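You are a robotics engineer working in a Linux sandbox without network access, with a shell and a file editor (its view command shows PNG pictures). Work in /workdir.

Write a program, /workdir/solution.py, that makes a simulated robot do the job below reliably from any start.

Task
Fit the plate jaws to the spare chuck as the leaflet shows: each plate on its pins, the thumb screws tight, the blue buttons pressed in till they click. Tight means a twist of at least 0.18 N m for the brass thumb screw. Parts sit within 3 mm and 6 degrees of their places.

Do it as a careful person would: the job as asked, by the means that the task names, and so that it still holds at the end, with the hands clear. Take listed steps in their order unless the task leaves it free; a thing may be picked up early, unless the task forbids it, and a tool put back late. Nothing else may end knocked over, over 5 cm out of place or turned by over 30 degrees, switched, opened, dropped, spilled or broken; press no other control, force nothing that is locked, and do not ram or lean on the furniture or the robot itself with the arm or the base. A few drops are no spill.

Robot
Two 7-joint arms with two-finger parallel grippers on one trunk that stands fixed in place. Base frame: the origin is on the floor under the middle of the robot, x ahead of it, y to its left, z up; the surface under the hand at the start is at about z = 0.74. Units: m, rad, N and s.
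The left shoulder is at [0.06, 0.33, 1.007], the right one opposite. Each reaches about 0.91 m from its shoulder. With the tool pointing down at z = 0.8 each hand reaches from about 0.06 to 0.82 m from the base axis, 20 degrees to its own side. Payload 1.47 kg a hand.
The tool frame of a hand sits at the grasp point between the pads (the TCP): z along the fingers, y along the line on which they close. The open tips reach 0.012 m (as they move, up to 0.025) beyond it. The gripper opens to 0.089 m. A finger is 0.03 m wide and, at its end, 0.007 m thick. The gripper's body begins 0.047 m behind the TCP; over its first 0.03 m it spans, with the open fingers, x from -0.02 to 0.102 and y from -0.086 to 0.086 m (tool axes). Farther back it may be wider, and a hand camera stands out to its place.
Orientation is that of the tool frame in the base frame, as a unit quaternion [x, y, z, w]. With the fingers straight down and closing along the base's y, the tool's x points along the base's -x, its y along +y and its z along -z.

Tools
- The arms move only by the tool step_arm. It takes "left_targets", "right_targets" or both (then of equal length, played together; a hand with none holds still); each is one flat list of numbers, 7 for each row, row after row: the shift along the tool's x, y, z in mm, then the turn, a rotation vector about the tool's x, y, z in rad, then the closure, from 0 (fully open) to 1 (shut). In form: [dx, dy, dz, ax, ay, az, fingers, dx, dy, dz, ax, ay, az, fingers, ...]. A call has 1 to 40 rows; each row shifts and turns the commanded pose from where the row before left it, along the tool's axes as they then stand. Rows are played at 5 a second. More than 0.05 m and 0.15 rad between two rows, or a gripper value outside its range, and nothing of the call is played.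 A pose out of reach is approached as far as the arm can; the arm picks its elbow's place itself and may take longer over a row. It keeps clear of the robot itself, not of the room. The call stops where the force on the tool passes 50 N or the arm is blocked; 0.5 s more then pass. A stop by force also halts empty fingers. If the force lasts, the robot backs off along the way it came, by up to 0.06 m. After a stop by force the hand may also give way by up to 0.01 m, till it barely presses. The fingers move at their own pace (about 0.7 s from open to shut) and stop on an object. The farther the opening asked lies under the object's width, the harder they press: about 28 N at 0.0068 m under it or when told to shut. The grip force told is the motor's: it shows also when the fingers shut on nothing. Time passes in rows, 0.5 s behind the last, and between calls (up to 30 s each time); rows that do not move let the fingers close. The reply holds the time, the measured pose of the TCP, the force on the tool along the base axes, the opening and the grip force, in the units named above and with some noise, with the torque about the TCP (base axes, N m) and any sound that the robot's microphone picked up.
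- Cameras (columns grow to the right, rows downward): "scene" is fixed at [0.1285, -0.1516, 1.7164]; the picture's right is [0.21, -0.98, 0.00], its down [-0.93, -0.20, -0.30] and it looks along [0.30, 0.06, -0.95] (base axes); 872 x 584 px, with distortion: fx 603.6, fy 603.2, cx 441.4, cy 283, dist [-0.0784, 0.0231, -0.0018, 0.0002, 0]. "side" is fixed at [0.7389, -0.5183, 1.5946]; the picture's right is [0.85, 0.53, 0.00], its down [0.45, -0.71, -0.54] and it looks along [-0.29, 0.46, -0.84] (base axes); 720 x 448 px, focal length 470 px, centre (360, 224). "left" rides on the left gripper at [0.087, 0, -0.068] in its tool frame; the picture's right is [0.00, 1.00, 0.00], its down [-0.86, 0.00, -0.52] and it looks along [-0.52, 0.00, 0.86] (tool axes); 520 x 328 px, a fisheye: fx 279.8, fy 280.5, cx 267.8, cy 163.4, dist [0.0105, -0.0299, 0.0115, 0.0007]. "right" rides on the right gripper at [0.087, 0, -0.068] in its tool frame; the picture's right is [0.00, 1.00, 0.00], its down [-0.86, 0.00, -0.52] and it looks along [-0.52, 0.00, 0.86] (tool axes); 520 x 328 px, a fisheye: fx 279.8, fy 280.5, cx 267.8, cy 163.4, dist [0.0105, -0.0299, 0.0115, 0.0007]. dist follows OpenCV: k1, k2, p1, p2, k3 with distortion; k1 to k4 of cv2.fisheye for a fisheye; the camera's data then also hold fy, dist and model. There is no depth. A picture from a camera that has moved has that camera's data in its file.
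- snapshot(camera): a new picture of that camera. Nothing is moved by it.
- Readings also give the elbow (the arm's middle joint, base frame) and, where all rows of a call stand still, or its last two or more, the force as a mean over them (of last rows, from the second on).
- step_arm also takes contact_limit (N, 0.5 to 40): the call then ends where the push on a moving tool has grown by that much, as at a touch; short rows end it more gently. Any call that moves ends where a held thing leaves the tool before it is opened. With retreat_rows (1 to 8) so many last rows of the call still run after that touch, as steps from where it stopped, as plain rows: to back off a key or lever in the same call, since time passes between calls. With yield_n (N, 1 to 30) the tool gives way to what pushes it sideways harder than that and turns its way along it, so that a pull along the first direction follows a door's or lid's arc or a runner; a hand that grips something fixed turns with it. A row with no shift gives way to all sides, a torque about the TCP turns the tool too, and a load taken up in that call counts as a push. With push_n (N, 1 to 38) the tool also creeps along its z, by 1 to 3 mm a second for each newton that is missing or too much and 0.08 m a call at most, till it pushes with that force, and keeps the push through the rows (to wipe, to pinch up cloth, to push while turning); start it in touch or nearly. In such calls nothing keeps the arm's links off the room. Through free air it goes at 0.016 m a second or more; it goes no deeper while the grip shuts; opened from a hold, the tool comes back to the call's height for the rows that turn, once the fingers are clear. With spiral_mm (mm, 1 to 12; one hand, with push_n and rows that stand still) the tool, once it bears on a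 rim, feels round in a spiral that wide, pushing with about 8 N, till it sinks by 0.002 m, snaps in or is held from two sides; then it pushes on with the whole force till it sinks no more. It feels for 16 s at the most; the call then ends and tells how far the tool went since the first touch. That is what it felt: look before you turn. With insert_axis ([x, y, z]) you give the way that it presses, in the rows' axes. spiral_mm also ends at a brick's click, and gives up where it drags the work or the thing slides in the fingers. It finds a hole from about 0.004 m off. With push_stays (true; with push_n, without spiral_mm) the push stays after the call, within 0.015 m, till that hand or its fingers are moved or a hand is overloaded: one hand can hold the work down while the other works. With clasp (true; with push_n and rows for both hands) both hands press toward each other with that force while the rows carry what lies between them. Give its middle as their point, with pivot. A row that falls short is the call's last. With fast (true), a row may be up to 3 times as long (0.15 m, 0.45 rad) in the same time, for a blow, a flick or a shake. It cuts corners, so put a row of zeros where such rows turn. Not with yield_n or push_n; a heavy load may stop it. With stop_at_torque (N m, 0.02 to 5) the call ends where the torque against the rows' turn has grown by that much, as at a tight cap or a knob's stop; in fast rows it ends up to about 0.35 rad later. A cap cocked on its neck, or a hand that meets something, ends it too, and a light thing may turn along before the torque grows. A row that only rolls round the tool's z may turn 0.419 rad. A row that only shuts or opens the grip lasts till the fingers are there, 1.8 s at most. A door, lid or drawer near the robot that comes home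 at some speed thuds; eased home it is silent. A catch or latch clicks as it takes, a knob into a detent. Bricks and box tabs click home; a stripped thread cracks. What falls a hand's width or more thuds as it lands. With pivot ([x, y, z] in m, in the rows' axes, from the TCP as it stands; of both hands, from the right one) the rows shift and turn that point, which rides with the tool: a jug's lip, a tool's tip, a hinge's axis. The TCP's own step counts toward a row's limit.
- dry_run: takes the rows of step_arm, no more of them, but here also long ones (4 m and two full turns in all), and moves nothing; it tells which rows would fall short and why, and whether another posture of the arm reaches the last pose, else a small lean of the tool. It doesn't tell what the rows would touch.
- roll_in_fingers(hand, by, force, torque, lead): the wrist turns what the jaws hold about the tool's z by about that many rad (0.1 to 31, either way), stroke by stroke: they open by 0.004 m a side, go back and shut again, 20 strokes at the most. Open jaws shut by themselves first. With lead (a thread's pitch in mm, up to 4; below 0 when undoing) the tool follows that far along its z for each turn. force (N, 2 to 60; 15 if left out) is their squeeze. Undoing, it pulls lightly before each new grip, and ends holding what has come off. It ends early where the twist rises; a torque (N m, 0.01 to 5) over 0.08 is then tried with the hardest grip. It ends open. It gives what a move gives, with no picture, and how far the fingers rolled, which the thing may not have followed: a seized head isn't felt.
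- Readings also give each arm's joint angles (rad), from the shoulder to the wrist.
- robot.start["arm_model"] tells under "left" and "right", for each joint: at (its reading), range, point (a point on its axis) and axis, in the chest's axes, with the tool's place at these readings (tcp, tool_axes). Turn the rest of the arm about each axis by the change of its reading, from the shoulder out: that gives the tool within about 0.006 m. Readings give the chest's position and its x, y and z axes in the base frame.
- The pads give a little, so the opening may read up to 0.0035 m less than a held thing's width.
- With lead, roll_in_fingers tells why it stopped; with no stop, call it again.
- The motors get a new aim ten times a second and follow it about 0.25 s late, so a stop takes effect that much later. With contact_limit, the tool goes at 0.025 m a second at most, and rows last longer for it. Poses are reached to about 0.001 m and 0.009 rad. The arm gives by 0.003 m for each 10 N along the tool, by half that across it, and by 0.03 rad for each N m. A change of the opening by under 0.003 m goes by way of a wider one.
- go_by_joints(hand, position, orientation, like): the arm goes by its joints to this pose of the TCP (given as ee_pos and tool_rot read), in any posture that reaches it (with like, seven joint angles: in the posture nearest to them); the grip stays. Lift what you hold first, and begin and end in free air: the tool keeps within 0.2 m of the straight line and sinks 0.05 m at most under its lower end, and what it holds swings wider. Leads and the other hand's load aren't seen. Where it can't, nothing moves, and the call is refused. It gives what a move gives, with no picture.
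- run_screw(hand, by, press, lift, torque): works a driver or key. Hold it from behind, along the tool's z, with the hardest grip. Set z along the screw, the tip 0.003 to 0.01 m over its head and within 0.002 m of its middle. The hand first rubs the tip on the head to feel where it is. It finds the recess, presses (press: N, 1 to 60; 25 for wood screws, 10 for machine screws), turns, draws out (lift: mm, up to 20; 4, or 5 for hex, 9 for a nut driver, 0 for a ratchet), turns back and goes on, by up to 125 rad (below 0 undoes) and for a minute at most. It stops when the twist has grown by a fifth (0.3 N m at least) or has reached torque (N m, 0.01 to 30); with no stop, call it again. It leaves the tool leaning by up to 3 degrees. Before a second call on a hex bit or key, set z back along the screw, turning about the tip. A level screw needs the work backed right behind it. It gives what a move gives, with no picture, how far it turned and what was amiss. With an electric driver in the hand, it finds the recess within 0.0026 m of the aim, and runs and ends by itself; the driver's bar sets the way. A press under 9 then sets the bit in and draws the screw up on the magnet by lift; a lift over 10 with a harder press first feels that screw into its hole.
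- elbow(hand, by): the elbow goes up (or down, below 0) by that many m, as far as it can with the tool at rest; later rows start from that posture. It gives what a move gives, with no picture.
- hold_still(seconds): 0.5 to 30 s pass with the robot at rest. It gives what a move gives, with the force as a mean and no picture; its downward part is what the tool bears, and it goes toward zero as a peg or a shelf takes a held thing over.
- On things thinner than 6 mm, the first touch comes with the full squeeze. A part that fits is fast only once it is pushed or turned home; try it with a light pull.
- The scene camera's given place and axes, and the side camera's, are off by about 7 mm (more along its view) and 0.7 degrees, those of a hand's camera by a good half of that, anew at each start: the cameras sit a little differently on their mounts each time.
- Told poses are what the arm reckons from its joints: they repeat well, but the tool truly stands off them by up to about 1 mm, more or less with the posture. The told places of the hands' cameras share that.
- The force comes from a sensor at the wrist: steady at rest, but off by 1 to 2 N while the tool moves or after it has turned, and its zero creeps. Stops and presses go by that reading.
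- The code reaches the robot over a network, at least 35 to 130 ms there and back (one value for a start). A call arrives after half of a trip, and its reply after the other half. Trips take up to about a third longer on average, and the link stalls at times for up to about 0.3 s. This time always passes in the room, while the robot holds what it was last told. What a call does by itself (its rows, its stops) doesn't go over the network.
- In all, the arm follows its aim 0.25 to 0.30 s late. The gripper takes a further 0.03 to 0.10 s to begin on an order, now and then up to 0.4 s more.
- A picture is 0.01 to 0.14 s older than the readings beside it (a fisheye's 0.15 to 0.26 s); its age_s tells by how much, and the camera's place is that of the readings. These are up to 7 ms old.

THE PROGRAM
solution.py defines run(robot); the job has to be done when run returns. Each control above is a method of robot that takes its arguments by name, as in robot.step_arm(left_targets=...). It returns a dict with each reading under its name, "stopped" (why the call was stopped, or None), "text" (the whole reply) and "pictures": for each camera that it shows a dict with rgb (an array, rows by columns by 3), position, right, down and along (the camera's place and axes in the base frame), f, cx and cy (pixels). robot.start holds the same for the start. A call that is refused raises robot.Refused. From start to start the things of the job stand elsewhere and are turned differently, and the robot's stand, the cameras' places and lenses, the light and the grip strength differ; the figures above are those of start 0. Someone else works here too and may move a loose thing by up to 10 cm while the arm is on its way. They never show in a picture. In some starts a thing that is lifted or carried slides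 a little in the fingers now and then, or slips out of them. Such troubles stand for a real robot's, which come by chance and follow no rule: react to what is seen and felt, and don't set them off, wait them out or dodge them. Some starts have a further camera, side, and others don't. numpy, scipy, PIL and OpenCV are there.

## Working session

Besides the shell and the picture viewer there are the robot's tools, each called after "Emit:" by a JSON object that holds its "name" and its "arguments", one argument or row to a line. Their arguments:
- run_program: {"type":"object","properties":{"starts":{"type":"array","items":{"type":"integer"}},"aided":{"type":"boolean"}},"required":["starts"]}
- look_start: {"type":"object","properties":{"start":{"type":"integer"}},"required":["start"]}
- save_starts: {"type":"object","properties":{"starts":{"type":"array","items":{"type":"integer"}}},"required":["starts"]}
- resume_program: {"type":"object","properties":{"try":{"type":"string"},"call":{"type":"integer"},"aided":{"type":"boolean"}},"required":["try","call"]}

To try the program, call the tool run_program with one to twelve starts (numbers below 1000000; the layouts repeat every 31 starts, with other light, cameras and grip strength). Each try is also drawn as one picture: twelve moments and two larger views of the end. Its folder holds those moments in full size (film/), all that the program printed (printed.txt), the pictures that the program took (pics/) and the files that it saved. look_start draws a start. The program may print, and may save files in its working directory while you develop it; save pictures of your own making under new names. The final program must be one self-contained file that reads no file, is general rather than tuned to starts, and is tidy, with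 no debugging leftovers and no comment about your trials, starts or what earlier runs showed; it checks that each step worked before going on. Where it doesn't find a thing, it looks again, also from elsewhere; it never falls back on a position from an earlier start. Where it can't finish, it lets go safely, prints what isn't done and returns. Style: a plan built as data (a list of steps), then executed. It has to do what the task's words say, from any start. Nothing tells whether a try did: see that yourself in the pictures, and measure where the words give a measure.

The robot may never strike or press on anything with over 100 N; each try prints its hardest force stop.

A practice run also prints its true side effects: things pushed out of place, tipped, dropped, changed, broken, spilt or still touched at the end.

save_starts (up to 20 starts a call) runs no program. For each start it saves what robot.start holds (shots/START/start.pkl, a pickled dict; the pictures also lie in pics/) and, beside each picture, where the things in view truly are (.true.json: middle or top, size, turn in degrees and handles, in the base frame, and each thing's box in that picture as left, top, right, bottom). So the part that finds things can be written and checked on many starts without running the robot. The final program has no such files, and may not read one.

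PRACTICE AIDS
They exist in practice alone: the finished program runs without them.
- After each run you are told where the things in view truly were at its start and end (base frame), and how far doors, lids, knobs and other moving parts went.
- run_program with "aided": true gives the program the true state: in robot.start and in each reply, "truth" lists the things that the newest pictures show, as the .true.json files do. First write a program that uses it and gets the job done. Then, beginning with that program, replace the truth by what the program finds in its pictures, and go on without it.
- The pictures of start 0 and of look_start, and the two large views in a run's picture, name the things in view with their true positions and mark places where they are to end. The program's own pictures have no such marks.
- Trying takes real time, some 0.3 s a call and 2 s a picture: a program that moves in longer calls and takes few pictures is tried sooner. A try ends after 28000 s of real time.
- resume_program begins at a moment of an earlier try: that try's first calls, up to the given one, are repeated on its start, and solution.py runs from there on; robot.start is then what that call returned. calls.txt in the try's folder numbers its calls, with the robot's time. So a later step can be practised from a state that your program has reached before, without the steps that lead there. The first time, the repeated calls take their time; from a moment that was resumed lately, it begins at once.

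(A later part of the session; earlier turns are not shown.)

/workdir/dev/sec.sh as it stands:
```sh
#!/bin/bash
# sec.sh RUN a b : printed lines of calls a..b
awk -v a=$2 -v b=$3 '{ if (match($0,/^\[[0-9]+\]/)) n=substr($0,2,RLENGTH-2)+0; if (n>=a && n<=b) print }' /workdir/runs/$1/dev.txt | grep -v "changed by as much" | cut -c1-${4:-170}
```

Emit:
{"name": "run_program", "arguments": {
  "starts": [0,19,21,27,8,20],
  "aided": true
}}

```text
start 0: the program ran to its end; ended at 547 s after 259 calls; force stops 0; side effects: jaw screw is still touched; picture: runs/037_start0/film.png
truly, at the start (base frame, m): aluminium jaw plate middle [0.423, 0.123, 0.765], turned -90.0 degrees; aluminium jaw plate middle [0.571, 0.123, 0.765], turned -90.0 degrees; aluminium jaw plate middle [0.423, 0.03, 0.765], turned -90.0 degrees; aluminium jaw plate middle [0.571, 0.03, 0.765], turned -90.0 degrees; brass thumb screw middle [0.633, -0.307, 0.769], turned 20.0 degrees; brass thumb screw middle [0.533, -0.419, 0.757], turned -9.0 degrees; brass thumb screw middle [0.629, -0.217, 0.761], turned 10.0 degrees; brass thumb screw middle [0.391, -0.1, 0.769], turned 16.0 degrees; blue rubber button middle [0.396, -0.418, 0.753], turned -109.0 degrees; blue rubber button middle [0.326, -0.124, 0.749], turned -88.0 degrees; blue rubber button middle [0.474, -0.394, 0.765], turned 41.0 degrees; blue rubber button middle [0.327, -0.351, 0.749], turned 83.0 degrees; blue rubber button middle [0.581, -0.223, 0.765], turned 161.0 degrees; blue rubber button middle [0.619, -0.166, 0.765], turned 134.0 degrees; blue rubber button middle [0.323, -0.248, 0.753], turned -6.0 degrees; blue rubber button middle [0.327, -0.202, 0.749], turned 87.0 degrees
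truly, at the end (base frame, m): aluminium jaw plate middle [0.423, 0.123, 0.765], turned -90.0 degrees; aluminium jaw plate middle [0.571, 0.123, 0.765], turned -90.0 degrees; aluminium jaw plate middle [0.423, 0.03, 0.765], turned -90.0 degrees; aluminium jaw plate middle [0.571, 0.03, 0.765], turned -90.0 degrees; brass thumb screw middle [0.633, -0.307, 0.769], turned 20.0 degrees; brass thumb screw middle [0.573, -0.397, 0.755], turned -170.0 degrees; brass thumb screw middle [0.545, -0.334, 0.812], turned -123.0 degrees; brass thumb screw middle [0.391, -0.1, 0.769], turned 16.0 degrees; blue rubber button middle [0.385, -0.354, 0.77], turned -165.0 degrees; blue rubber button middle [0.437, -0.301, 0.77], turned -56.0 degrees; blue rubber button middle [0.474, -0.394, 0.765], turned 41.0 degrees; blue rubber button middle [0.545, -0.265, 0.779], turned 85.0 degrees; blue rubber button middle [0.581, -0.223, 0.765], turned 161.0 degrees; blue rubber button middle [0.619, -0.166, 0.765], turned 134.0 degrees; blue rubber button middle [0.323, -0.248, 0.753], turned -6.0 degrees; blue rubber button middle [0.438, -0.25, 0.77], turned -42.0 degrees
[68] stand awkward screws and buttons in the racks: the right arm was stopped in row 8 (right hand): the held thing left the tool; the commanded pose is now the measured one
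[80] stand awkward screws and buttons in the racks: the hand met something on its way down
[92] stand awkward screws and buttons in the racks: the fingers closed to 0 mm, not 6 mm
[104] stand awkward screws and buttons in the racks: the hand met something on its way down
[191] stand awkward screws and buttons in the racks: the right arm was stopped in row 15 (right hand): the held thing left the tool; the commanded pose is now the measured one
[259] stand awkward screws and buttons in the racks: the thumb screw does not find its hole
STOPPED sim t 547.0 cpu 52
calls 260 real 773

start 19: the program ran to its end; ended at 1036 s after 504 calls; force stops 0; side effects: none; picture: runs/037_start19/film.png
truly, at the start (base frame, m): aluminium jaw plate middle [0.423, 0.223, 0.765], turned -90.0 degrees; aluminium jaw plate middle [0.571, 0.223, 0.765], turned -90.0 degrees; aluminium jaw plate middle [0.423, 0.13, 0.765], turned -90.0 degrees; aluminium jaw plate middle [0.571, 0.13, 0.765], turned -90.0 degrees; brass thumb screw middle [0.715, -0.223, 0.757], turned 4.0 degrees; brass thumb screw middle [0.528, -0.319, 0.757], turned -77.0 degrees; brass thumb screw middle [0.469, -0.114, 0.769], turned -115.0 degrees; brass thumb screw middle [0.614, -0.026, 0.769], turned 136.0 degrees; blue rubber button middle [0.367, -0.308, 0.753], turned -90.0 degrees; blue rubber button middle [0.349, -0.193, 0.765], turned -11.0 degrees; blue rubber button middle [0.37, -0.025, 0.765], turned -40.0 degrees; blue rubber button middle [0.473, -0.318, 0.753], turned 81.0 degrees; blue rubber button middle [0.636, -0.174, 0.765], turned 179.0 degrees; blue rubber button middle [0.437, -0.254, 0.77], turned -90.0 degrees; blue rubber button middle [0.357, 0.044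, 0.765], turned -107.0 degrees; blue rubber button middle [0.322, -0.267, 0.753], turned -13.0 degrees
truly, at the end (base frame, m): aluminium jaw plate middle [0.419, -0.005, 0.817], turned 172.0 degrees; aluminium jaw plate middle [0.552, -0.024, 0.817], turned -8.0 degrees; aluminium jaw plate middle [0.476, -0.081, 0.817], turned -98.0 degrees; aluminium jaw plate middle [0.494, 0.051, 0.817], turned 82.0 degrees; brass thumb screw middle [0.477, -0.068, 0.822], turned 83.0 degrees; brass thumb screw middle [0.431, -0.007, 0.822], turned -28.0 degrees; brass thumb screw middle [0.538, -0.023, 0.822], turned -179.0 degrees; brass thumb screw middle [0.493, 0.039, 0.822], turned 139.0 degrees; blue rubber button middle [0.367, -0.308, 0.753], turned -90.0 degrees; blue rubber button middle [0.349, -0.193, 0.765], turned -11.0 degrees; blue rubber button middle [0.37, -0.025, 0.765], turned -40.0 degrees; blue rubber button middle [0.554, -0.061, 0.827], turned 88.0 degrees; blue rubber button middle [0.385, -0.149, 0.77], turned 146.0 degrees; blue rubber button middle [0.437, -0.254, 0.77], turned -90.0 degrees; blue rubber button middle [0.357, 0.044, 0.765], turned -107.0 degrees; blue rubber button middle [0.322, -0.267, 0.753], turned -13.0 degrees
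[440] press button 2 into the far plate: the button is no longer as it was
[452] press button 2 into the far plate: the button is no longer as it was
[466] press button 2 into the far plate: the button is no longer as it was
[480] press button 2 into the far plate: the button is no longer as it was
[492] press button 2 into the far plate: the button is no longer as it was
[504] press button 2 into the far plate: the button is no longer as it was
STOPPED sim t 1036.3 cpu 44
calls 505 real 1726

start 21: the program ran to its end; ended at 1001 s after 504 calls; force stops 0; side effects: none; picture: runs/037_start21/film.png
truly, at the start (base frame, m): aluminium jaw plate middle [0.373, 0.273, 0.765], turned -90.0 degrees; aluminium jaw plate middle [0.521, 0.273, 0.765], turned -90.0 degrees; aluminium jaw plate middle [0.373, 0.18, 0.765], turned -90.0 degrees; aluminium jaw plate middle [0.521, 0.18, 0.765], turned -90.0 degrees; brass thumb screw middle [0.284, 0.106, 0.757], turned -151.0 degrees; brass thumb screw middle [0.49, -0.265, 0.757], turned -98.0 degrees; brass thumb screw middle [0.372, -0.061, 0.769], turned 23.0 degrees; brass thumb screw middle [0.569, -0.001, 0.769], turned -142.0 degrees; blue rubber button middle [0.435, -0.067, 0.765], turned 73.0 degrees; blue rubber button middle [0.53, -0.231, 0.765], turned 152.0 degrees; blue rubber button middle [0.555, -0.046, 0.765], turned -165.0 degrees; blue rubber button middle [0.273, -0.071, 0.753], turned 157.0 degrees; blue rubber button middle [0.321, -0.059, 0.761], turned 2.0 degrees; blue rubber button middle [0.301, -0.03, 0.765], turned 49.0 degrees; blue rubber button middle [0.546, 0.121, 0.765], turned 16.0 degrees; blue rubber button middle [0.586, -0.086, 0.765], turned 81.0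 degrees
truly, at the end (base frame, m): aluminium jaw plate middle [0.438, 0.103, 0.817], turned 87.0 degrees; aluminium jaw plate middle [0.503, 0.032, 0.817], turned -3.0 degrees; aluminium jaw plate middle [0.432, -0.032, 0.817], turned -93.0 degrees; aluminium jaw plate middle [0.368, 0.039, 0.817], turned 178.0 degrees; brass thumb screw middle [0.438, 0.089, 0.822], turned 154.0 degrees; brass thumb screw middle [0.432, -0.019, 0.822], turned 177.0 degrees; brass thumb screw middle [0.381, 0.038, 0.822], turned -16.0 degrees; brass thumb screw middle [0.489, 0.033, 0.822], turned -147.0 degrees; blue rubber button middle [0.467, -0.041, 0.827], turned -12.0 degrees; blue rubber button middle [0.359, 0.003, 0.827], turned 107.0 degrees; blue rubber button middle [0.508, -0.004, 0.827], turned 173.0 degrees; blue rubber button middle [0.475, 0.108, 0.827], turned 179.0 degrees; blue rubber button middle [0.361, 0.075, 0.827], turned 178.0 degrees; blue rubber button middle [0.395, -0.037, 0.827], turned 29.0 degrees; blue rubber button middle [0.512, 0.068, 0.827], turned 16.0 degrees; blue rubber button middle [0.403, 0.112, 0.827], turned 65.0 degrees

FINISHED sim t 1001.1 cpu 33
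calls 505 real 1721

start 27: the program ran to its end; ended at 1297 s after 617 calls; force stops 0; side effects: none; picture: runs/037_start27/film.png
truly, at the start (base frame, m): aluminium jaw plate middle [0.473, 0.273, 0.765], turned -90.0 degrees; aluminium jaw plate middle [0.621, 0.273, 0.765], turned -90.0 degrees; aluminium jaw plate middle [0.473, 0.18, 0.765], turned -90.0 degrees; aluminium jaw plate middle [0.621, 0.18, 0.765], turned -90.0 degrees; brass thumb screw middle [0.39, 0.057, 0.757], turned 170.0 degrees; brass thumb screw middle [0.43, -0.042, 0.769], turned 149.0 degrees; brass thumb screw middle [0.639, -0.301, 0.757], turned -74.0 degrees; brass thumb screw middle [0.676, 0.037, 0.769], turned -79.0 degrees; blue rubber button middle [0.716, -0.207, 0.753], turned 76.0 degrees; blue rubber button middle [0.383, -0.158, 0.753], turned -67.0 degrees; blue rubber button middle [0.527, -0.059, 0.765], turned -62.0 degrees; blue rubber button middle [0.566, -0.241, 0.765], turned 34.0 degrees; blue rubber button middle [0.375, -0.023, 0.753], turned -106.0 degrees; blue rubber button middle [0.413, -0.263, 0.749], turned 1.0 degrees; blue rubber button middle [0.396, -0.207, 0.765], turned -112.0 degrees; blue rubber button middle [0.44, 0.093, 0.765], turned 154.0 degrees
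truly, at the end (base frame, m): aluminium jaw plate middle [0.604, 0.035, 0.817], turned -1.0 degrees; aluminium jaw plate middle [0.469, 0.038, 0.817], turned 179.0 degrees; aluminium jaw plate middle [0.537, 0.103, 0.817], turned 88.0 degrees; aluminium jaw plate middle [0.535, -0.031, 0.817], turned -92.0 degrees; brass thumb screw middle [0.59, 0.035, 0.822], turned 139.0 degrees; brass thumb screw middle [0.535, -0.018, 0.822], turned 101.0 degrees; brass thumb screw middle [0.482, 0.037, 0.822], turned -96.0 degrees; brass thumb screw middle [0.537, 0.09, 0.822], turned 115.0 degrees; blue rubber button middle [0.46, 0.002, 0.827], turned 1.0 degrees; blue rubber button middle [0.574, 0.11, 0.827], turned 98.0 degrees; blue rubber button middle [0.612, 0.071, 0.827], turned -117.0 degrees; blue rubber button middle [0.462, 0.074, 0.827], turned 169.0 degrees; blue rubber button middle [0.499, -0.038, 0.827], turned -71.0 degrees; blue rubber button middle [0.571, -0.04, 0.827], turned -77.0 degrees; blue rubber button middle [0.502, 0.112, 0.827], turned -97.0 degrees; blue rubber button middle [0.61, -0.001, 0.827], turned 170.0 degrees
[37] stand awkward screws and buttons in the racks: the hand met something on its way down
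[95] stand awkward screws and buttons in the racks: the button is no longer as it was
[380] run down the thumb screw of the near plate: the thumb screw does not show in its place
[411] set a thumb screw into the near plate: the thumb screw is no longer as it was
FINISHED sim t 1296.7 cpu 48
calls 618 real 2130

start 8: the program ran to its end; ended at 1092 s after 561 calls; force stops 0; side effects: none; picture: runs/037_start8/film.png
truly, at the start (base frame, m): aluminium jaw plate middle [0.323, 0.223, 0.765], turned -90.0 degrees; aluminium jaw plate middle [0.471, 0.223, 0.765], turned -90.0 degrees; aluminium jaw plate middle [0.323, 0.13, 0.765], turned -90.0 degrees; aluminium jaw plate middle [0.471, 0.13, 0.765], turned -90.0 degrees; brass thumb screw middle [0.524, -0.01, 0.761], turned -85.0 degrees; brass thumb screw middle [0.23, -0.186, 0.757], turned 177.0 degrees; brass thumb screw middle [0.238, -0.253, 0.757], turned -64.0 degrees; brass thumb screw middle [0.57, -0.253, 0.757], turned -95.0 degrees; blue rubber button middle [0.493, -0.13, 0.765], turned 151.0 degrees; blue rubber button middle [0.438, -0.128, 0.765], turned -167.0 degrees; blue rubber button middle [0.35, -0.313, 0.749], turned 180.0 degrees; blue rubber button middle [0.476, -0.283, 0.765], turned 165.0 degrees; blue rubber button middle [0.281, -0.06, 0.765], turned -143.0 degrees; blue rubber button middle [0.427, -0.312, 0.749], turned -19.0 degrees; blue rubber button middle [0.478, -0.072, 0.765], turned 83.0 degrees; blue rubber button middle [0.236, -0.094, 0.753], turned -47.0 degrees
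truly, at the end (base frame, m): aluminium jaw plate middle [0.453, -0.02, 0.817], turned -4.0 degrees; aluminium jaw plate middle [0.319, -0.01, 0.817], turned 176.0 degrees; aluminium jaw plate middle [0.381, -0.083, 0.817], turned -95.0 degrees; aluminium jaw plate middle [0.391, 0.052, 0.817], turned 86.0 degrees; brass thumb screw middle [0.382, -0.069, 0.822], turned 9.0 degrees; brass thumb screw middle [0.39, 0.039, 0.822], turned 180.0 degrees; brass thumb screw middle [0.332, -0.011, 0.822], turned -72.0 degrees; brass thumb screw middle [0.44, -0.019, 0.822], turned -94.0 degrees; blue rubber button middle [0.458, -0.057, 0.827], turned 45.0 degrees; blue rubber button middle [0.345, -0.087, 0.827], turned 148.0 degrees; blue rubber button middle [0.356, 0.062, 0.827], turned -174.0 degrees; blue rubber button middle [0.314, 0.026, 0.827], turned -165.0 degrees; blue rubber button middle [0.417, -0.093, 0.827], turned -83.0 degrees; blue rubber button middle [0.309, -0.045, 0.827], turned 30.0 degrees; blue rubber button middle [0.464, 0.015, 0.827], turned 118.0 degrees; blue rubber button middle [0.428, 0.056, 0.827], turned -2.0 degrees
[415] press button 2 into the right plate: the button is no longer as it was
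[429] press button 2 into the right plate: the button is no longer as it was
[488] press button 2 into the near plate: no button can be gripped where it lies
FINISHED sim t 1092.2 cpu 43
calls 562 real 1766

start 20: the program ran to its end; ended at 1159 s after 557 calls; force stops 0; side effects: none; picture: runs/037_start20/film.png
truly, at the start (base frame, m): aluminium jaw plate middle [0.373, 0.273, 0.765], turned -90.0 degrees; aluminium jaw plate middle [0.521, 0.273, 0.765], turned -90.0 degrees; aluminium jaw plate middle [0.373, 0.18, 0.765], turned -90.0 degrees; aluminium jaw plate middle [0.521, 0.18, 0.765], turned -90.0 degrees; brass thumb screw middle [0.572, -0.035, 0.761], turned 140.0 degrees; brass thumb screw middle [0.638, -0.209, 0.757], turned 25.0 degrees; brass thumb screw middle [0.317, 0.121, 0.769], turned -124.0 degrees; brass thumb screw middle [0.489, -0.061, 0.769], turned -115.0 degrees; blue rubber button middle [0.335, -0.003, 0.765], turned -76.0 degrees; blue rubber button middle [0.44, -0.259, 0.749], turned -22.0 degrees; blue rubber button middle [0.276, -0.247, 0.753], turned 59.0 degrees; blue rubber button middle [0.278, -0.12, 0.753], turned 79.0 degrees; blue rubber button middle [0.587, -0.112, 0.765], turned 79.0 degrees; blue rubber button middle [0.275, -0.2, 0.753], turned -130.0 degrees; blue rubber button middle [0.566, 0.069, 0.765], turned 68.0 degrees; blue rubber button middle [0.276, 0.045, 0.749], turned -91.0 degrees
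truly, at the end (base frame, m): aluminium jaw plate middle [0.501, 0.034, 0.817], turned -1.0 degrees; aluminium jaw plate middle [0.367, 0.037, 0.817], turned 178.0 degrees; aluminium jaw plate middle [0.433, -0.032, 0.817], turned -92.0 degrees; aluminium jaw plate middle [0.436, 0.102, 0.817], turned 88.0 degrees; brass thumb screw middle [0.489, 0.034, 0.822], turned -172.0 degrees; brass thumb screw middle [0.381, 0.037, 0.822], turned 42.0 degrees; brass thumb screw middle [0.436, 0.089, 0.822], turned 143.0 degrees; brass thumb screw middle [0.433, -0.019, 0.822], turned -148.0 degrees; blue rubber button middle [0.468, -0.041, 0.827], turned -123.0 degrees; blue rubber button middle [0.396, -0.039, 0.827], turned -150.0 degrees; blue rubber button middle [0.361, 0.073, 0.827], turned 14.0 degrees; blue rubber button middle [0.359, 0.001, 0.827], turned 120.0 degrees; blue rubber button middle [0.51, 0.069, 0.827], turned 124.0 degrees; blue rubber button middle [0.401, 0.111, 0.827], turned -126.0 degrees; blue rubber button middle [0.508, -0.003, 0.827], turned 143.0 degrees; blue rubber button middle [0.473, 0.109, 0.827], turned -56.0 degrees
[472] press button 1 into the left plate: the button did not click
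FINISHED sim t 1158.5 cpu 38
calls 558 real 2008
```

```bash
cd /workdir; dev/sec.sh 037_start19 400 470 170 | grep -v straighten | head -70; grep -n "chuck \[" runs/037_start19/dev.txt | awk 'NR%2==0' | cut -c1-70 | head -40
```

```text
[407]       row 3 (right hand): the torque grew by the amount asked 
[411]     chuck [-0.15 -1.52] yaw -6.14
[411]     confirm th ok share 0.87 shift [ 0.38 -0.25 -0.12] ang 3.8
[411] OK tighten the thumb screw of the far plate t 877
[413]     chuck [ 0.59 -0.15] yaw -6.38
[413]     confirm th ok share 0.80 shift [-0.56 -0.   -0.04] ang 2.2
[414]     feel 5N left 0.2 F [-0.1 -0.1 -0. ] gap 34.8
[422]       row 2 (right hand): the torque grew by the amount asked 
[426]     chuck [ 1.01 -0.29] yaw -8.17
[426]     confirm th ok share 0.81 shift [ 0.03  0.33 -0.01] ang 2.8
[426] OK tighten the thumb screw of the near plate t 908
[426]   carry bu[  60.4 -220.    42.9] lean 0 h -180 | right w20 risk 4.9 bend 0 x 8 d 3.5 yaw 15 tilt 0 roll 0 -> bu[ 70.1 -46.6  90.8] lean 0 h -180 t 907.9
[428]     confirm bu ok share 0.98 shift [-0.89 -0.17  0.06] ang 0.4
[429]     feel 5N left 1.1 F [ 0.1 -0.2  0. ] gap 29.2
[430]     grasp gap 19.6 force 27.7 stray 0.2
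[431]     feel 10N left 0.3 F [-0.  -0.1 -0.1] gap 19.6
[433]     in hand share 0.86 shift [ 0.28  0.45 -0.24] ang 0.5 tip [ 0.13  0.45 -0.24]
[435]        HEARD snap
[435]     feel 3N left 0.4 F [ 0.89 -0.7   1.  ] gap 19.6
[438]     chuck [ 0.23 -0.5 ] yaw -8.15
[438]     confirm bu ok share 0.97 shift [ 0.08 -0.14  0.08] ang 1.4
[438] OK press button 1 into the far plate t 925
[438]   carry bu[-114.8  -10.2   28.7] lean 0 h -180 | right w20 risk 5.4 bend 0 x 8 d 5.5 yaw 15 tilt 0 roll 0 -> bu[79.6 24.5 90.8] lean 0 h -180 t 924.6
[440]     confirm bu NO share 0.00 shift [0. 0. 0.] ang 0.0
[440] TROUBLE press button 2 into the far plate: the button is no longer as it was t 928
[444]     chuck [ 0.23 -0.19] yaw -8.09
[444]   inspect True
[450]   stock: 3 views, 0 plates, 0 screws, 7 buttons, 0.4s
        new bu[-115.   -10.4   28.3] lean 0 h -180
[450] OK look again t 944
[450]   carry bu[-115.   -10.4   28.3] lean 0 h -180 | right w20 risk 5.3 bend 0 x 8 d 5.5 yaw 15 tilt 0 roll 0 -> bu[79.6 24.9 90.8] lean 0 h -180 t 943.6
[452]     confirm bu NO share 0.00 shift [0. 0. 0.] ang 0.0
[452] TROUBLE press button 2 into the far plate: the button is no longer as it was t 948
[456]     chuck [ 0.03 -0.05] yaw -8.05
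[456]   inspect True
[462]   stock: 3 views, 0 plates, 0 screws, 7 buttons, 0.4s
        new bu[-115.2  -10.4   28. ] lean 0 h -180
[462] OK look again t 964
[462]   carry bu[-115.2  -10.4   28. ] lean 0 h -180 | right w20 risk 5.4 bend 0 x 8 d 5.5 yaw 15 tilt 0 roll 0 -> bu[79.3 25.1 90.8] lean 0 h -180 t 964.3
[466]     confirm bu NO share 0.00 shift [-0.64  0.19 -0.  ] ang 2.4
[466] TROUBLE press button 2 into the far plate: the button is no longer as it was t 972
[470]     chuck [ 0.38 -0.23] yaw -8.06
[470]   inspect True
169:[266]     chuck [ 0.66 -0.29] yaw 0.32
185:[282]     chuck [ 1.09 -0.58] yaw 0.20
200:[298]     chuck [ 0.54 -1.09] yaw 0.41
216:[314]     chuck [ 1.07 -0.19] yaw 0.10
222:[326]     chuck [0.77 0.32] yaw 0.18
228:[339]     chuck [1.29 1.1 ] yaw 0.28
234:[351]     chuck [1.19 0.95] yaw 0.58
241:[366]     chuck [1.58 1.54] yaw 0.12
248:[381]     chuck [1.44 0.37] yaw -0.74
255:[396]     chuck [ 0.33 -1.52] yaw -5.70
262:[411]     chuck [-0.15 -1.52] yaw -6.14
269:[426]     chuck [ 1.01 -0.29] yaw -8.17
286:[444]     chuck [ 0.23 -0.19] yaw -8.09
303:[470]     chuck [ 0.38 -0.23] yaw -8.06
320:[496]     chuck [ 0.07 -0.24] yaw -8.03
```

```bash
cd /workdir && cat src/e_parts.py
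```

```text
# ---------------------------------------------------------------- finding screws and buttons

OUTLINE_NORMALS = circle(48)[:25]
SPOKES = 32


def off_outline(sections, centres, axes, eyes, rays):
    """By how much each ray passes outside the part's outline; poses along the first axis, rays along the second."""
    end_on = axes @ rays.T
    side_on = np.sqrt(np.maximum(1 - end_on ** 2, 1e-8))
    offsets = eyes - centres[:, None]
    offsets = offsets - (offsets * rays).sum(axis=-1, keepdims=True) * rays
    along = (offsets * axes[:, None]).sum(axis=-1) / side_on
    beside = np.sqrt(np.maximum((offsets ** 2).sum(axis=-1) - along ** 2, 0))
    cos, sin = OUTLINE_NORMALS.T
    lengthwise = side_on[..., None] * cos
    round_about = np.sqrt(1 - lengthwise ** 2)
    reach = along[..., None] * cos + beside[..., None] * sin
    return np.min([(reach - np.maximum(t0 * lengthwise + r0 * round_about, t1 * lengthwise + r1 * round_about)).max(axis=-1)
                   for t0, t1, r0, r1 in sections], axis=0)


def coloured(kind):
    """The sections that have the part's colour: all but the steel shank."""
    return kind.looks, *kind.sections[1:-1]


def outlines(kind):
    """The outlines that show as edges: of the coloured body, and of either face of the head."""
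    t0, t1, r0, r1 = kind.looks
    return coloured(kind), [(t0, t0, r0, r0)], [(t1, t1, r1, r1)]


def edges_in(view, part, which, within=None, held=False):
    """Edge points near one of the part's outlines, or else where its colour ends: eye, ray, weight, which."""
    kind, sections = part.kind, outlines(part.kind)[which]
    middle = part.at(sections[0][0]) if which else part.centre
    sight = middle - view.eye
    pixel_size = np.linalg.norm(sight) / view.focal[0]
    radii = np.arange(3 * MM, kind.radius + 9 * MM, pixel_size / 3)
    spokes = circle(SPOKES) @ across(unit(sight))
    points = middle + spokes[:, None] * radii[:, None]
    pixels = view.project(points)
    colours = cv2.remap(view.rgb.astype(np.float32), *pixels.astype(np.float32).transpose(2, 0, 1), cv2.INTER_CUBIC)
    steps = np.linalg.norm(cv2.GaussianBlur(np.gradient(colours, axis=1), (0, 0), 1.5, sigmaY=0.01), axis=2) * 3
    tint, index = sample(view.tint(kind), pixels), np.arange(len(radii))
    beyond = tint[:, np.minimum(index + 6, index[-1])]
    before = np.max([tint[:, np.maximum(index - back, 0)] for back in (3, 6, 9)], axis=0)
    likely = np.sqrt(steps) * (beyond if which else 1 - beyond)
    if within:
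        rays = unit(points[:, ::6] - view.eye).reshape(-1, 3)
        off = off_outline(sections, part.centre[None], part.axis[None], view.eye, rays).reshape(len(spokes), -1)
        off = np.array([np.interp(radii, radii[::6], row, right=1) for row in off])
        likely *= (0.4 + 0.6 * before) * np.exp(-0.5 * (off / within) ** 2)
    else:
        likely *= before
    likely[:, 1:-1] *= (steps[:, 1:-1] >= steps[:, :-2]) & (steps[:, 1:-1] >= steps[:, 2:])
    likely[:, [0, -1]] = 0
    rows, best = np.arange(len(spokes)), likely.argmax(axis=1)
    ends, pixels = points[rows, best], pixels[rows, best]
    keep = (likely[rows, best] > 1.1) & view.inside(pixels) & (held | (sample(view.fingers(), pixels) == 0))
    rays = unit(ends - view.eye)
    if which:
        keep &= off_outline(coloured(kind), part.centre[None], part.axis[None], view.eye, rays)[0] < -3 * pixel_size
    trust = ramp(likely[rows, best], 0, 3) / (0.2 * MM + 0.3 * pixel_size)
    return np.c_[np.tile(view.eye, (len(rays), 1)), rays, trust, np.full(len(rays), which)][keep]


def fit_outline(kind, centres, axes, edges, rounds=8, firm=(0.02, 0.02, 0.3)):
    """Fit several poses to the edges at once; firm holds them near their start (per mm aside and up, per rad)."""
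    def moved(x):
        return centres + x[:, :3] * MM, unit(axes + (x[:, None, 3:] @ sideways)[:, 0] * 0.1)

    def misses(x):
        poses = moved(x)
        return np.hstack([off_outline(sections, *poses, own[:, :3], own[:, 3:6]) * own[:, 6]
                          for sections, own in groups if len(own)])

    groups = [(sections, edges[edges[:, 7] == which]) for which, sections in enumerate(outlines(kind))]
    sideways, x = across(axes), np.zeros((len(axes), 5))
    stiffness = np.repeat([firm[0], firm[1], firm[2] * 0.1], [2, 1, 2]) ** 2
    for scale in np.geomspace(3, 1, rounds):
        miss = misses(x)
        J = np.stack([(misses(x + step) - miss) / 0.1 for step in 0.1 * np.eye(5)], axis=-1)
        weighted = np.swapaxes(J / (1 + (miss / scale) ** 2)[..., None], 1, 2)
        normal = weighted @ J + np.diag(stiffness + 0.3)
        x -= np.clip(np.linalg.solve(normal, weighted @ miss[..., None] + (stiffness * x)[..., None])[..., 0], -3, 3)
    return *moved(x), 1 / (1 + misses(x) ** 2)


def shank_shown(views, part):
    """How clearly a steel shank shows where this pose puts it, from 0 up."""
    t0, t1, radius, _ = part.kind.sections[-1]
    contrasts = []
    for view in views:
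        line = np.array([part.at(t) for t in np.linspace(t0 + 2 * MM, t1 - MM, 6)])
        rays = unit(line - view.eye)
        behind = rays[0] @ part.axis > 0
        shown = off_outline(coloured(part.kind), part.centre[None], part.axis[None], view.eye, rays)[0] > MM
        sideways = unit(np.cross(rays, part.axis))
        pixels = view.project(line[:, None] + sideways[:, None] * (np.array([-2, -0.6, 0, 0.6, 2]) * radius)[:, None])
        keep = (shown | ~behind) & view.inside(pixels).all(axis=1) & (sample(view.fingers(), pixels).max(axis=1) == 0)
        colours = np.stack([np.log(sample(view.gray, pixels) + 10), *(2 * sample(hue, pixels) for hue in view.hues())], -1)
        steps = np.linalg.norm(colours[:, 1:4, None] - colours[:, None, [0, 4]], axis=-1).min(axis=2).max(axis=1)
        contrasts += list((np.minimum(steps, 0.6) - sample(view.tint(part.kind), pixels[:, 2]) * 0.3 - 0.2)[keep])
    return np.sum(contrasts) / (len(contrasts) + 6)


def rest_gap(part, ground):
    """How far the part floats over what it rests on; below 0, how far it sinks in."""
    rings = part.slices(5)
    in_hole = np.linalg.norm(ground.holes[:, :2] - part.at(part.kind.tip)[:2], axis=1).min() < 4 * MM
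    points = (rings[:-1] if in_hole and part.lean < 25 * DEG else rings).reshape(-1, 3)
    gaps = points[:, 2:] - ground.height(points[:, None, :2] + circle(8) * 3 * MM)
    return float(np.clip(0, gaps.min(), gaps.max(axis=1).min()))


def refine(views, part, held=False, **options):
    """Fit a pose to the edges near its outlines; gives the part and the share of its outline that edges bear out."""
    for within in (2.5 * MM, 1.5 * MM):
        edges = np.vstack([edges_in(view, part, which, within, held) for view in views
                           for which in (0, 1 if (part.centre - view.eye) @ part.axis > 0 else 2)])
        if len(edges) < 12:
            return part, 0.0
        edges = edges[np.argsort(edges[:, 7], kind="stable")]
        centres, axes, agreement = fit_outline(part.kind, part.centre[None], part.axis[None], edges, 5, **options)
        part = Part(part.kind, centres[0], axes[0])
    return part, agreement[0] @ np.where(edges[:, 7] == 0, 1, 0.4) / (SPOKES * len(views))


def fit_part(views, kind, centre, ground):
    """The pose that best explains the colour patch at this place, and how well it does."""
    rough = Part(kind, centre, -UP)
    edges = np.vstack([edges_in(view, rough, 0) for view in views])
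    if len(edges) < 24:
        return rough, 0.0
    axes = unit(np.vstack([-UP, np.c_[circle(5), -np.ones(5)], np.c_[circle(8)[:4], np.zeros(4)]]))
    centres, axes, agreement = fit_outline(kind, np.tile(centre, (len(axes), 1)), axes, edges[::1 + len(edges) // 130])
    order, starts = np.argsort(-agreement.mean(axis=1)), []
    for k in order:
        if (agreement[k].mean() > agreement[order[0]].mean() - 0.12 and len(starts) < 2
                and all(abs(axes[k] @ other.axis) < 0.96 for other in starts)):
            starts.append(Part(kind, centres[k], axes[k]))
    fits = [(*refine(views, Part(kind, start.centre, sense * start.axis)), 0) for start in starts for sense in (1, -1)]
    fits += [(*refine(views, Part(kind, starts[0].centre, axis), firm=(0.02, 0.02, 1000)), 0.04) for axis in (UP, -UP)]

    def merit(fit):
        part, share, bonus = fit
        floating = np.clip(abs(rest_gap(part, ground)) - 1.5 * MM, 0, 6 * MM)
        return share + bonus + 0.5 * shank_shown(views, part) - 40 * floating

    return max(fits, key=merit)[:2]


def showing(views, part, ground):
    """The views that have a free sight of the part's head."""
    def free(view):
        pixel = view.project(part.centre)
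        sight = part.centre + np.linspace(15 * MM, 120 * MM, 22)[:, None] * unit(view.eye - part.centre)
        return (view.inside(pixel, 8) and sample(view.fingers(), pixel[None])[0] == 0
                and np.all(sight[:, 2] > ground.height(sight)))

    return [view for view in views if free(view)]


def borne_out(views, part, within=3 * MM):
    """The part as these views show it, if it is still about where it was; else None."""
    seen, share = refine(views, part, firm=(0.1, 5, 8))
    still = np.linalg.norm(seen.centre - part.centre) < within and angle_between(seen.axis, part.axis) < 14 * DEG
    return seen if still and share > 0.3 else None


def find_parts(views, kind, ground, places, known):
    """The parts of this kind, other than the known ones, that two or more views show near these places."""
    def explain(part):
        for view, row in zip(views, votes):
            sight = part.centre - view.eye
            row[np.linalg.norm(np.cross(unit(places - view.eye), sight), axis=1) < kind.radius + 4 * MM] = 0

    votes = np.array([view.votes(kind, places) for view in views])
    keep = votes.sum(axis=0) > 0.9
    votes, places, found = votes[:, keep], places[keep], []
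    for part in known:
        explain(part)
    while votes.size and votes.sum(axis=0).max() > 0.9:
        best = votes.sum(axis=0).argmax()
        rough = Part(kind, places[best], -UP)
        voters = [view for view, vote in zip(views, votes[:, best]) if vote > 0.25]
        dazzled = [view for view in showing(views, rough, ground)
                   if view not in voters and sample(view.gray, view.project(rough.centre[None]))[0] > 205]
        part, share = fit_part(voters + dazzled, kind, rough.centre, ground) if len(voters) > 1 else (rough, 0)
        good = share + 0.25 * np.sort(votes[:, best])[-3:].mean() > 0.62 and abs(rest_gap(part, ground)) < 8 * MM
        votes[:, np.linalg.norm(places - rough.centre, axis=1) < 12 * MM] = 0
        if good and all(np.linalg.norm(part.centre - other.centre) > 15 * MM for other in known + found):
            part.axis = next((axis for axis in (UP, -UP) if angle_between(part.axis, axis) < 4 * DEG), part.axis)
            found.append(part)
            explain(part)
    return found


def places_over(ground, low, high):
    """Places on a grid between two corners where the middle of a head could be."""
    grid = np.stack(np.meshgrid(*(np.arange(a, b, 4 * MM) for a, b in zip(low, high))), axis=-1).reshape(-1, 2)
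    return np.vstack([np.c_[grid, ground.height(grid) + lift] for lift in np.arange(6, 36, 5.5) * MM])
```

```bash
cd /workdir && cat dev/pics.py; python3 dev/pics.py 037_start19 3 440 446 448 466 && cp v/a.png v/b.png; grep -n "confirm .. NO\|TROUBLE" runs/037_start{8,27,20}/dev.txt
```

```text
import sys; sys.path[:0]=['dev','.']
from util import *
def getlog(run): return pickle.load(open(f'/workdir/runs/{run}/log.pkl','rb'))
if __name__=='__main__':
    import glob
    run=glob.glob('/workdir/runs/'+sys.argv[1]+'*')[0].split('/')[-1]
    log,extra=getlog(run)
    want=[int(x) for x in sys.argv[3:]]
    ims=[]
    for i,(n,k,r) in enumerate(log):
        if n=='snapshot' and (not want or i in want):
            im=np.array(list(r['pictures'].values())[0]['rgb']).copy()
            if im.shape[:2]!=(328,520): im=cv2.resize(im,(520,328))
            cv2.putText(im,str(i),(4,16),0,0.6,(255,255,0),2); ims.append(im)
    n=int(sys.argv[2]); g=grid(ims,n)
    if n==1 and len(ims)<=2: g=up(g,2)
    save('a',g); print(len(ims))
4
runs/037_start8/dev.txt:279:[415]     confirm bu NO share 0.00 shift [-0.48  1.23 -0.  ] ang 10.4
runs/037_start8/dev.txt:280:[415] TROUBLE press button 2 into the right plate: the button is no longer as it was t 841
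runs/037_start8/dev.txt:288:[429]     confirm bu NO share 0.18 shift [0.07 3.59 0.  ] ang 11.0
runs/037_start8/dev.txt:289:[429] TROUBLE press button 2 into the right plate: the button is no longer as it was t 865
runs/037_start8/dev.txt:340:[488] TROUBLE press button 2 into the near plate: no button can be gripped where it lies t 959
runs/037_start27/dev.txt:22:[37] TROUBLE stand awkward screws and buttons in the racks: the hand met something on its way down t 78
runs/037_start27/dev.txt:45:[78]     confirm th NO share 0.46 shift [-3.32  2.8   0.19] ang 5.5
runs/037_start27/dev.txt:55:[95]     confirm bu NO share 0.00 shift [0. 0. 0.] ang 0.0
runs/037_start27/dev.txt:56:[95] TROUBLE stand awkward screws and buttons in the racks: the button is no longer as it was t 221
runs/037_start27/dev.txt:69:[132]     confirm bu NO share 0.48 shift [-4.43 -2.11  0.02] ang 11.6
runs/037_start27/dev.txt:247:[380]     confirm th NO share 0.50 shift [-1.13 -2.76 -0.02] ang 19.9
runs/037_start27/dev.txt:248:[380] TROUBLE run down the thumb screw of the near plate: the thumb screw does not show in its place t 816
runs/037_start27/dev.txt:270:[411]     confirm th NO share 0.30 shift [0.02 1.55 0.01] ang 13.1
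runs/037_start27/dev.txt:271:[411] TROUBLE set a thumb screw into the near plate: the thumb screw is no longer as it was t 888
runs/037_start20/dev.txt:320:[472] TROUBLE press button 1 into the left plate: the button did not click t 996
```

View /workdir/v/a.png

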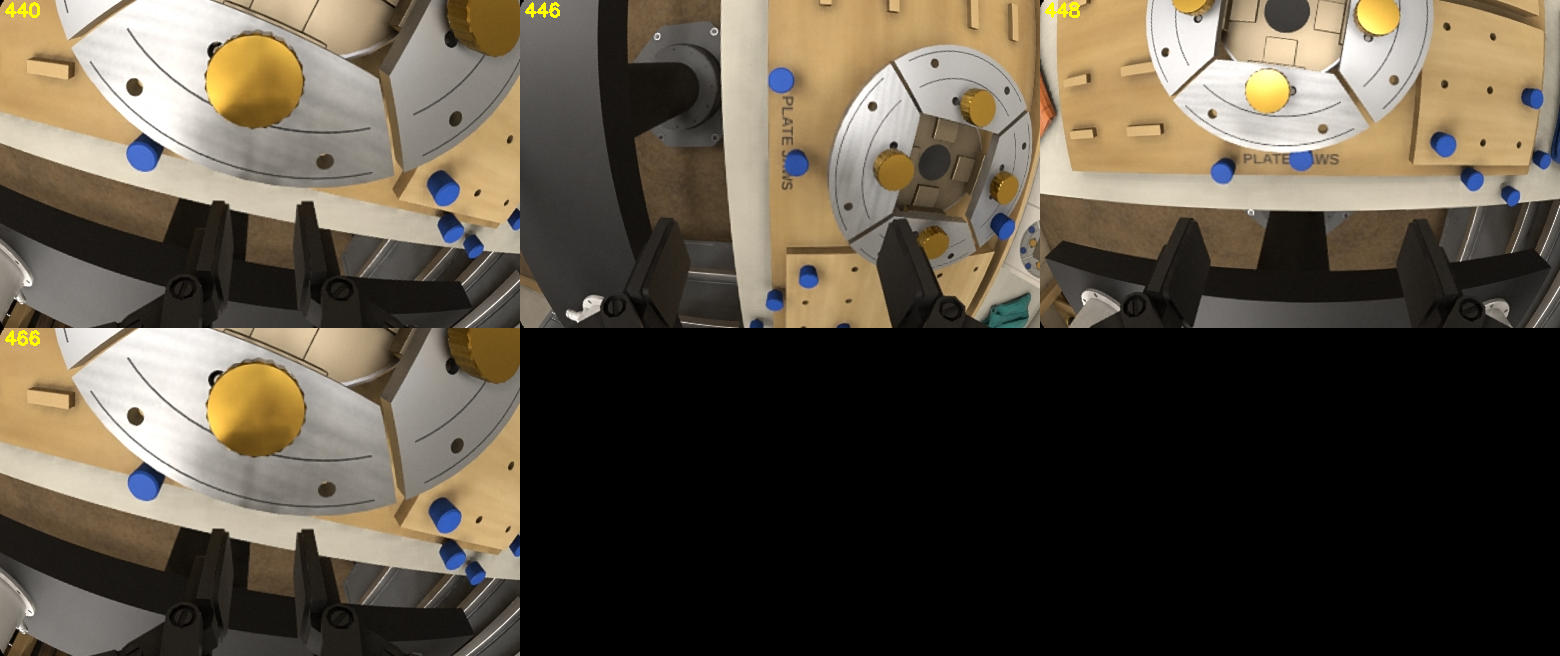

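```bash
cd /workdir && python3 dev/pics.py 037_start8 3 415 429 >/dev/null; cp v/a.png v/b.png; python3 dev/pics.py 037_start27 3 78 95 132 380 411; python3 - <<'E'
import cv2,numpy as np
a,b=cv2.imread('/workdir/v/a.png'),cv2.imread('/workdir/v/b.png')
a[328:,1040:]=b[:328,:520]
c=np.zeros((328,a.shape[1],3),np.uint8); c[:,:520]=b[:328,520:1040]
cv2.imwrite('/workdir/v/a.png',np.vstack([a,c]))
E
dev/sec.sh 037_start8 405 500 190 | grep -v "straighten\|feel\|chuck \[\|grasp\|in hand"; dev/sec.sh 037_start27 30 135 190 | grep -v "straighten\|  chuck \["
```

```text
5
[413]     confirm bu ok share 0.98 shift [0.22 0.21 0.03] ang 1.3
[413] OK press button 1 into the right plate t 839
[413]   carry bu[-103.8  -45.1   28.6] lean 0 h -180 | right w20 risk 5.4 bend 0 x 8 d 5.5 yaw 30 tilt 0 roll 0 -> bu[ 31.4 -78.5  90.8] lean 0 h -180 t 839.2
[415]     confirm bu NO share 0.00 shift [-0.48  1.23 -0.  ] ang 10.4
[415] TROUBLE press button 2 into the right plate: the button is no longer as it was t 841
[419]   inspect True
[427]   stock: 3 views, 0 plates, 0 screws, 5 buttons, 0.4s
        new bu[-103.6  -45.3   28.5] lean 0 h -180
[427] OK look again t 860
[427]   carry bu[-103.6  -45.3   28.5] lean 0 h -180 | right w20 risk 5.4 bend 0 x 8 d 5.5 yaw 30 tilt 0 roll 0 -> bu[ 31.7 -78.1  90.8] lean 0 h -180 t 859.6
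[429]     confirm bu NO share 0.18 shift [0.07 3.59 0.  ] ang 11.0
[429] TROUBLE press button 2 into the right plate: the button is no longer as it was t 865
[433]   inspect True
[439]   stock: 3 views, 0 plates, 0 screws, 5 buttons, 0.3s
        new bu[-103.7  -45.7   28.3] lean 0 h -180
[439] OK look again t 882
[439]   carry bu[-103.7  -45.7   28.3] lean 0 h -180 | right w20 risk 5.4 bend -10 x 8 d 2.0 yaw 30 tilt 10 roll 0 -> bu[ 31.3 -78.4  90.8] lean 0 h -180 t 881.5
[441]     confirm bu ok share 0.51 shift [-0.16 -0.06  0.01] ang 3.4
[451]     chuck NOT LOCATED
[451]     confirm bu ok share 0.96 shift [0.97 0.2  0.11] ang 0.8
[451] OK press button 2 into the right plate t 901
[451]   carry bu[-149.2  -79.2   16.5] lean 0 h -180 | right w20 risk 5.5 bend -10 x -8 d 3.5 yaw 0 tilt 10 roll 0 -> bu[42.2 71.2 90.8] lean 0 h -180 t 901.4
[453]     confirm bu ok share 0.78 shift [ 0.27 -0.26 -0.09] ang 6.7
[463]     chuck NOT LOCATED
[463]     confirm bu ok share 0.91 shift [ 0.67 -0.65  0.09] ang 1.0
[463] OK press button 1 into the left plate t 921
[463]   carry bu[ -47.6 -239.1   33.6] lean 0 h -180 | right w20 risk 4.9 bend 0 x -8 d 3.5 yaw 15 tilt 0 roll 0 -> bu[-29.6  76.4  90.8] lean 0 h -180 t 920.6
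[465]     confirm bu ok share 0.87 shift [-0.38 -1.28 -0.07] ang 6.3
[472]        HEARD snap
[475]     confirm bu ok share 0.90 shift [0.23 0.44 0.11] ang 1.2
[475] OK press button 2 into the left plate t 939
[475]   carry bu[  91.5 -268.1   28.7] lean 0 h -180 | right w20 risk 4.9 bend 0 x 4 d 5.5 yaw 90 tilt 0 roll 0 -> bu[-70.5  40.   90.8] lean 0 h -180 t 938.7
[477]     confirm bu ok share 1.02 shift [0.2  1.25 0.05] ang 1.1
[485]       row 2 (right hand): it sank and bears again, or is held from two sides HEARD snap
[488]     confirm bu ok share 0.92 shift [-0.85  0.52  0.13] ang 1.2
[488] OK press button 1 into the near plate t 959
[488] TROUBLE press button 2 into the near plate: no button can be gripped where it lies t 959
[491]     chuck NOT LOCATED
[491]   inspect True
[497]   stock: 3 views, 0 plates, 0 screws, 0 buttons, 0.2s
[33]   stock: 15 views, 4 plates, 4 screws, 9 buttons, 8.2s
        new bu[ -7.7 -94.1  28.8] lean 0 h -180
        new bu[-159.8  -58.2   17. ] lean 0 h -180
        new bu[-94.7  57.7  28.8] lean 0 h -180
        new bu[-151.4 -193.2   17. ] lean 0 h -180
        new bu[  31.5 -276.2   28.8] lean 0 h -180
        new bu[-122.2 -302.9    8.2] lean 83 h 90
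        new bu[-138.4 -242.2   29. ] lean 0 h -180
        new bu[ 181.8 -242.3   16.4] lean 0 h -180
        new bu[262.8  65.  122.7] lean 34 h 169
        new th[-104.9  -77.1   39.3] lean 0 h -180
        new th[141.3   2.1  40.1] lean 0 h -180
        new th[-144.6   21.7   27.6] lean 0 h -180
        new th[ 105.1 -336.4    6.7] lean 180 h 0
[33] OK find the plates, screws and buttons t 52
[33]   carry th[ 105.1 -336.4    6.7] lean 180 h 0 | right w26 risk 19.4 bend 130 x -12 d 2.0 yaw -90 tilt 50 roll 0 -> th[  89.  -235.    49.2] lean 115 h 90 t 35.3
[36]     confirm th ok share 0.69 shift [ 0.01 -0.67 -0.11] ang 5.4
[37]     feel 5N left 16.0 F [-0.   0.1  0.1] gap 35.5
[37]     grasp gap 35.5 force 0.0 stray 0.9
[37] TROUBLE stand awkward screws and buttons in the racks: the hand met something on its way down t 78
[47]   stock: 3 views, 4 plates, 4 screws, 9 buttons, 1.0s
        new th[ 104.8 -335.9    6.1] lean 180 h 0
[47] OK look again t 98
[47]   carry th[ 104.8 -335.9    6.1] lean 180 h 0 | right w6 risk 18.7 bend 150 x -18 d -13.4 yaw 29 tilt 29 roll 0 -> th[  89.  -235.    49.2] lean 115 h 90 t 97.8
[49]     confirm th ok share 0.36 shift [-1.15 -0.47 -0.02] ang 6.2
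[50]     feel 5N left 1.0 F [ 0.1 -0.1  0.2] gap 14.8
[51]     grasp gap 5.1 force 27.1 stray 0.6
[52]     feel 10N left 0.7 F [-0.2 -0.1 -0.9] gap 5.1
[54]     feel 3N left 0.7 F [0.3 0.2 0.3] gap 5.1
[64]   stock: 3 views, 4 plates, 4 screws, 9 buttons, 0.5s
        new th[  89.7 -228.8   46.8] lean 88 h 83
[64]   carry th[  89.7 -228.8   46.8] lean 88 h 83 | right w26 risk 11.5 bend 40 x -4 d 2.0 yaw 83 tilt 48 roll 0 -> th[  60.4 -150.    51.7] lean 0 h -180 t 132.6
[66]     confirm th ok share 0.62 shift [ 0.21 -0.85  0.02] ang 3.4
[67]     feel 5N left 0.5 F [ 0.1  0.2 -0.1] gap 34.8
[68]     grasp gap 25.6 force 27.6 stray 0.3
[69]     feel 10N left 1.3 F [ 0.  -0.2 -0.7] gap 25.6
[71]     in hand share 0.67 shift [-2.73  0.22  4.54] ang 0.3 tip [-2.63  0.22  4.47]
[73]     feel 3N left 9.0 F [0.2 0.1 0.5] gap 25.6
[78]     confirm th NO share 0.46 shift [-3.32  2.8   0.19] ang 5.5
[84]   stock: 3 views, 4 plates, 4 screws, 9 buttons, 0.6s
        new th[  61.  -150.6   47.3] lean 65 h -47
[84]   carry bu[-122.2 -302.9    8.2] lean 83 h 90 | right w20 risk 19.2 bend 90 x -0 d 3.5 yaw 90 tilt -6 roll 0 -> bu[  89.  -232.    44.9] lean 90 h 90 t 191.8
[86]     confirm bu ok share 0.90 shift [ 0.46 -0.53  0.03] ang 1.0
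[87]     feel 5N left 1.0 F [-0.1 -0.2  0. ] gap 28.9
[88]     grasp gap 19.9 force 28.0 stray 0.2
[89]     feel 10N left 0.6 F [ 0.1  0.1 -0.2] gap 19.9
[91]     feel 3N left 0.8 F [0.3 0.1 0. ] gap 19.9
[93]   carry bu[262.8  65.  122.7] lean 34 h 169 | right w20 risk 22.6 bend -90 x 8 d 3.5 yaw 2 tilt 55 roll -8 -> bu[  89.  -232.    44.9] lean 90 h 90 t 213.3
[95]     confirm bu NO share 0.00 shift [0. 0. 0.] ang 0.0
[95] TROUBLE stand awkward screws and buttons in the racks: the button is no longer as it was t 221
[118]   stock: 10 views, 4 plates, 4 screws, 8 buttons, 2.9s
        new bu[  88.2 -231.6   43.3] lean 83 h 88
[118] OK look again t 253
[118]   carry bu[  88.2 -231.6   43.3] lean 83 h 88 | right w20 risk 14.6 bend 40 x -4 d -3.5 yaw 88 tilt 43 roll 0 -> bu[ -47.6 -239.1   36.8] lean 0 h -180 t 252.8
[120]     confirm bu ok share 0.86 shift [-0.18 -0.75 -0.07] ang 2.2
[121]     feel 5N left 0.5 F [-0.3  0.1  0.1] gap 28.9
[122]     grasp gap 19.9 force 28.1 stray 0.5
[123]     feel 10N left 0.7 F [ 0.   0.1 -0.2] gap 19.9
[125]     in hand share 0.84 shift [-2.35  0.49  2.45] ang 3.3 tip [-3.12  0.49  3.06]
[127]     feel 3N left 5.3 F [-0.   0.   0.4] gap 19.9
[132]     confirm bu NO share 0.48 shift [-4.43 -2.11  0.02] ang 11.6
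```

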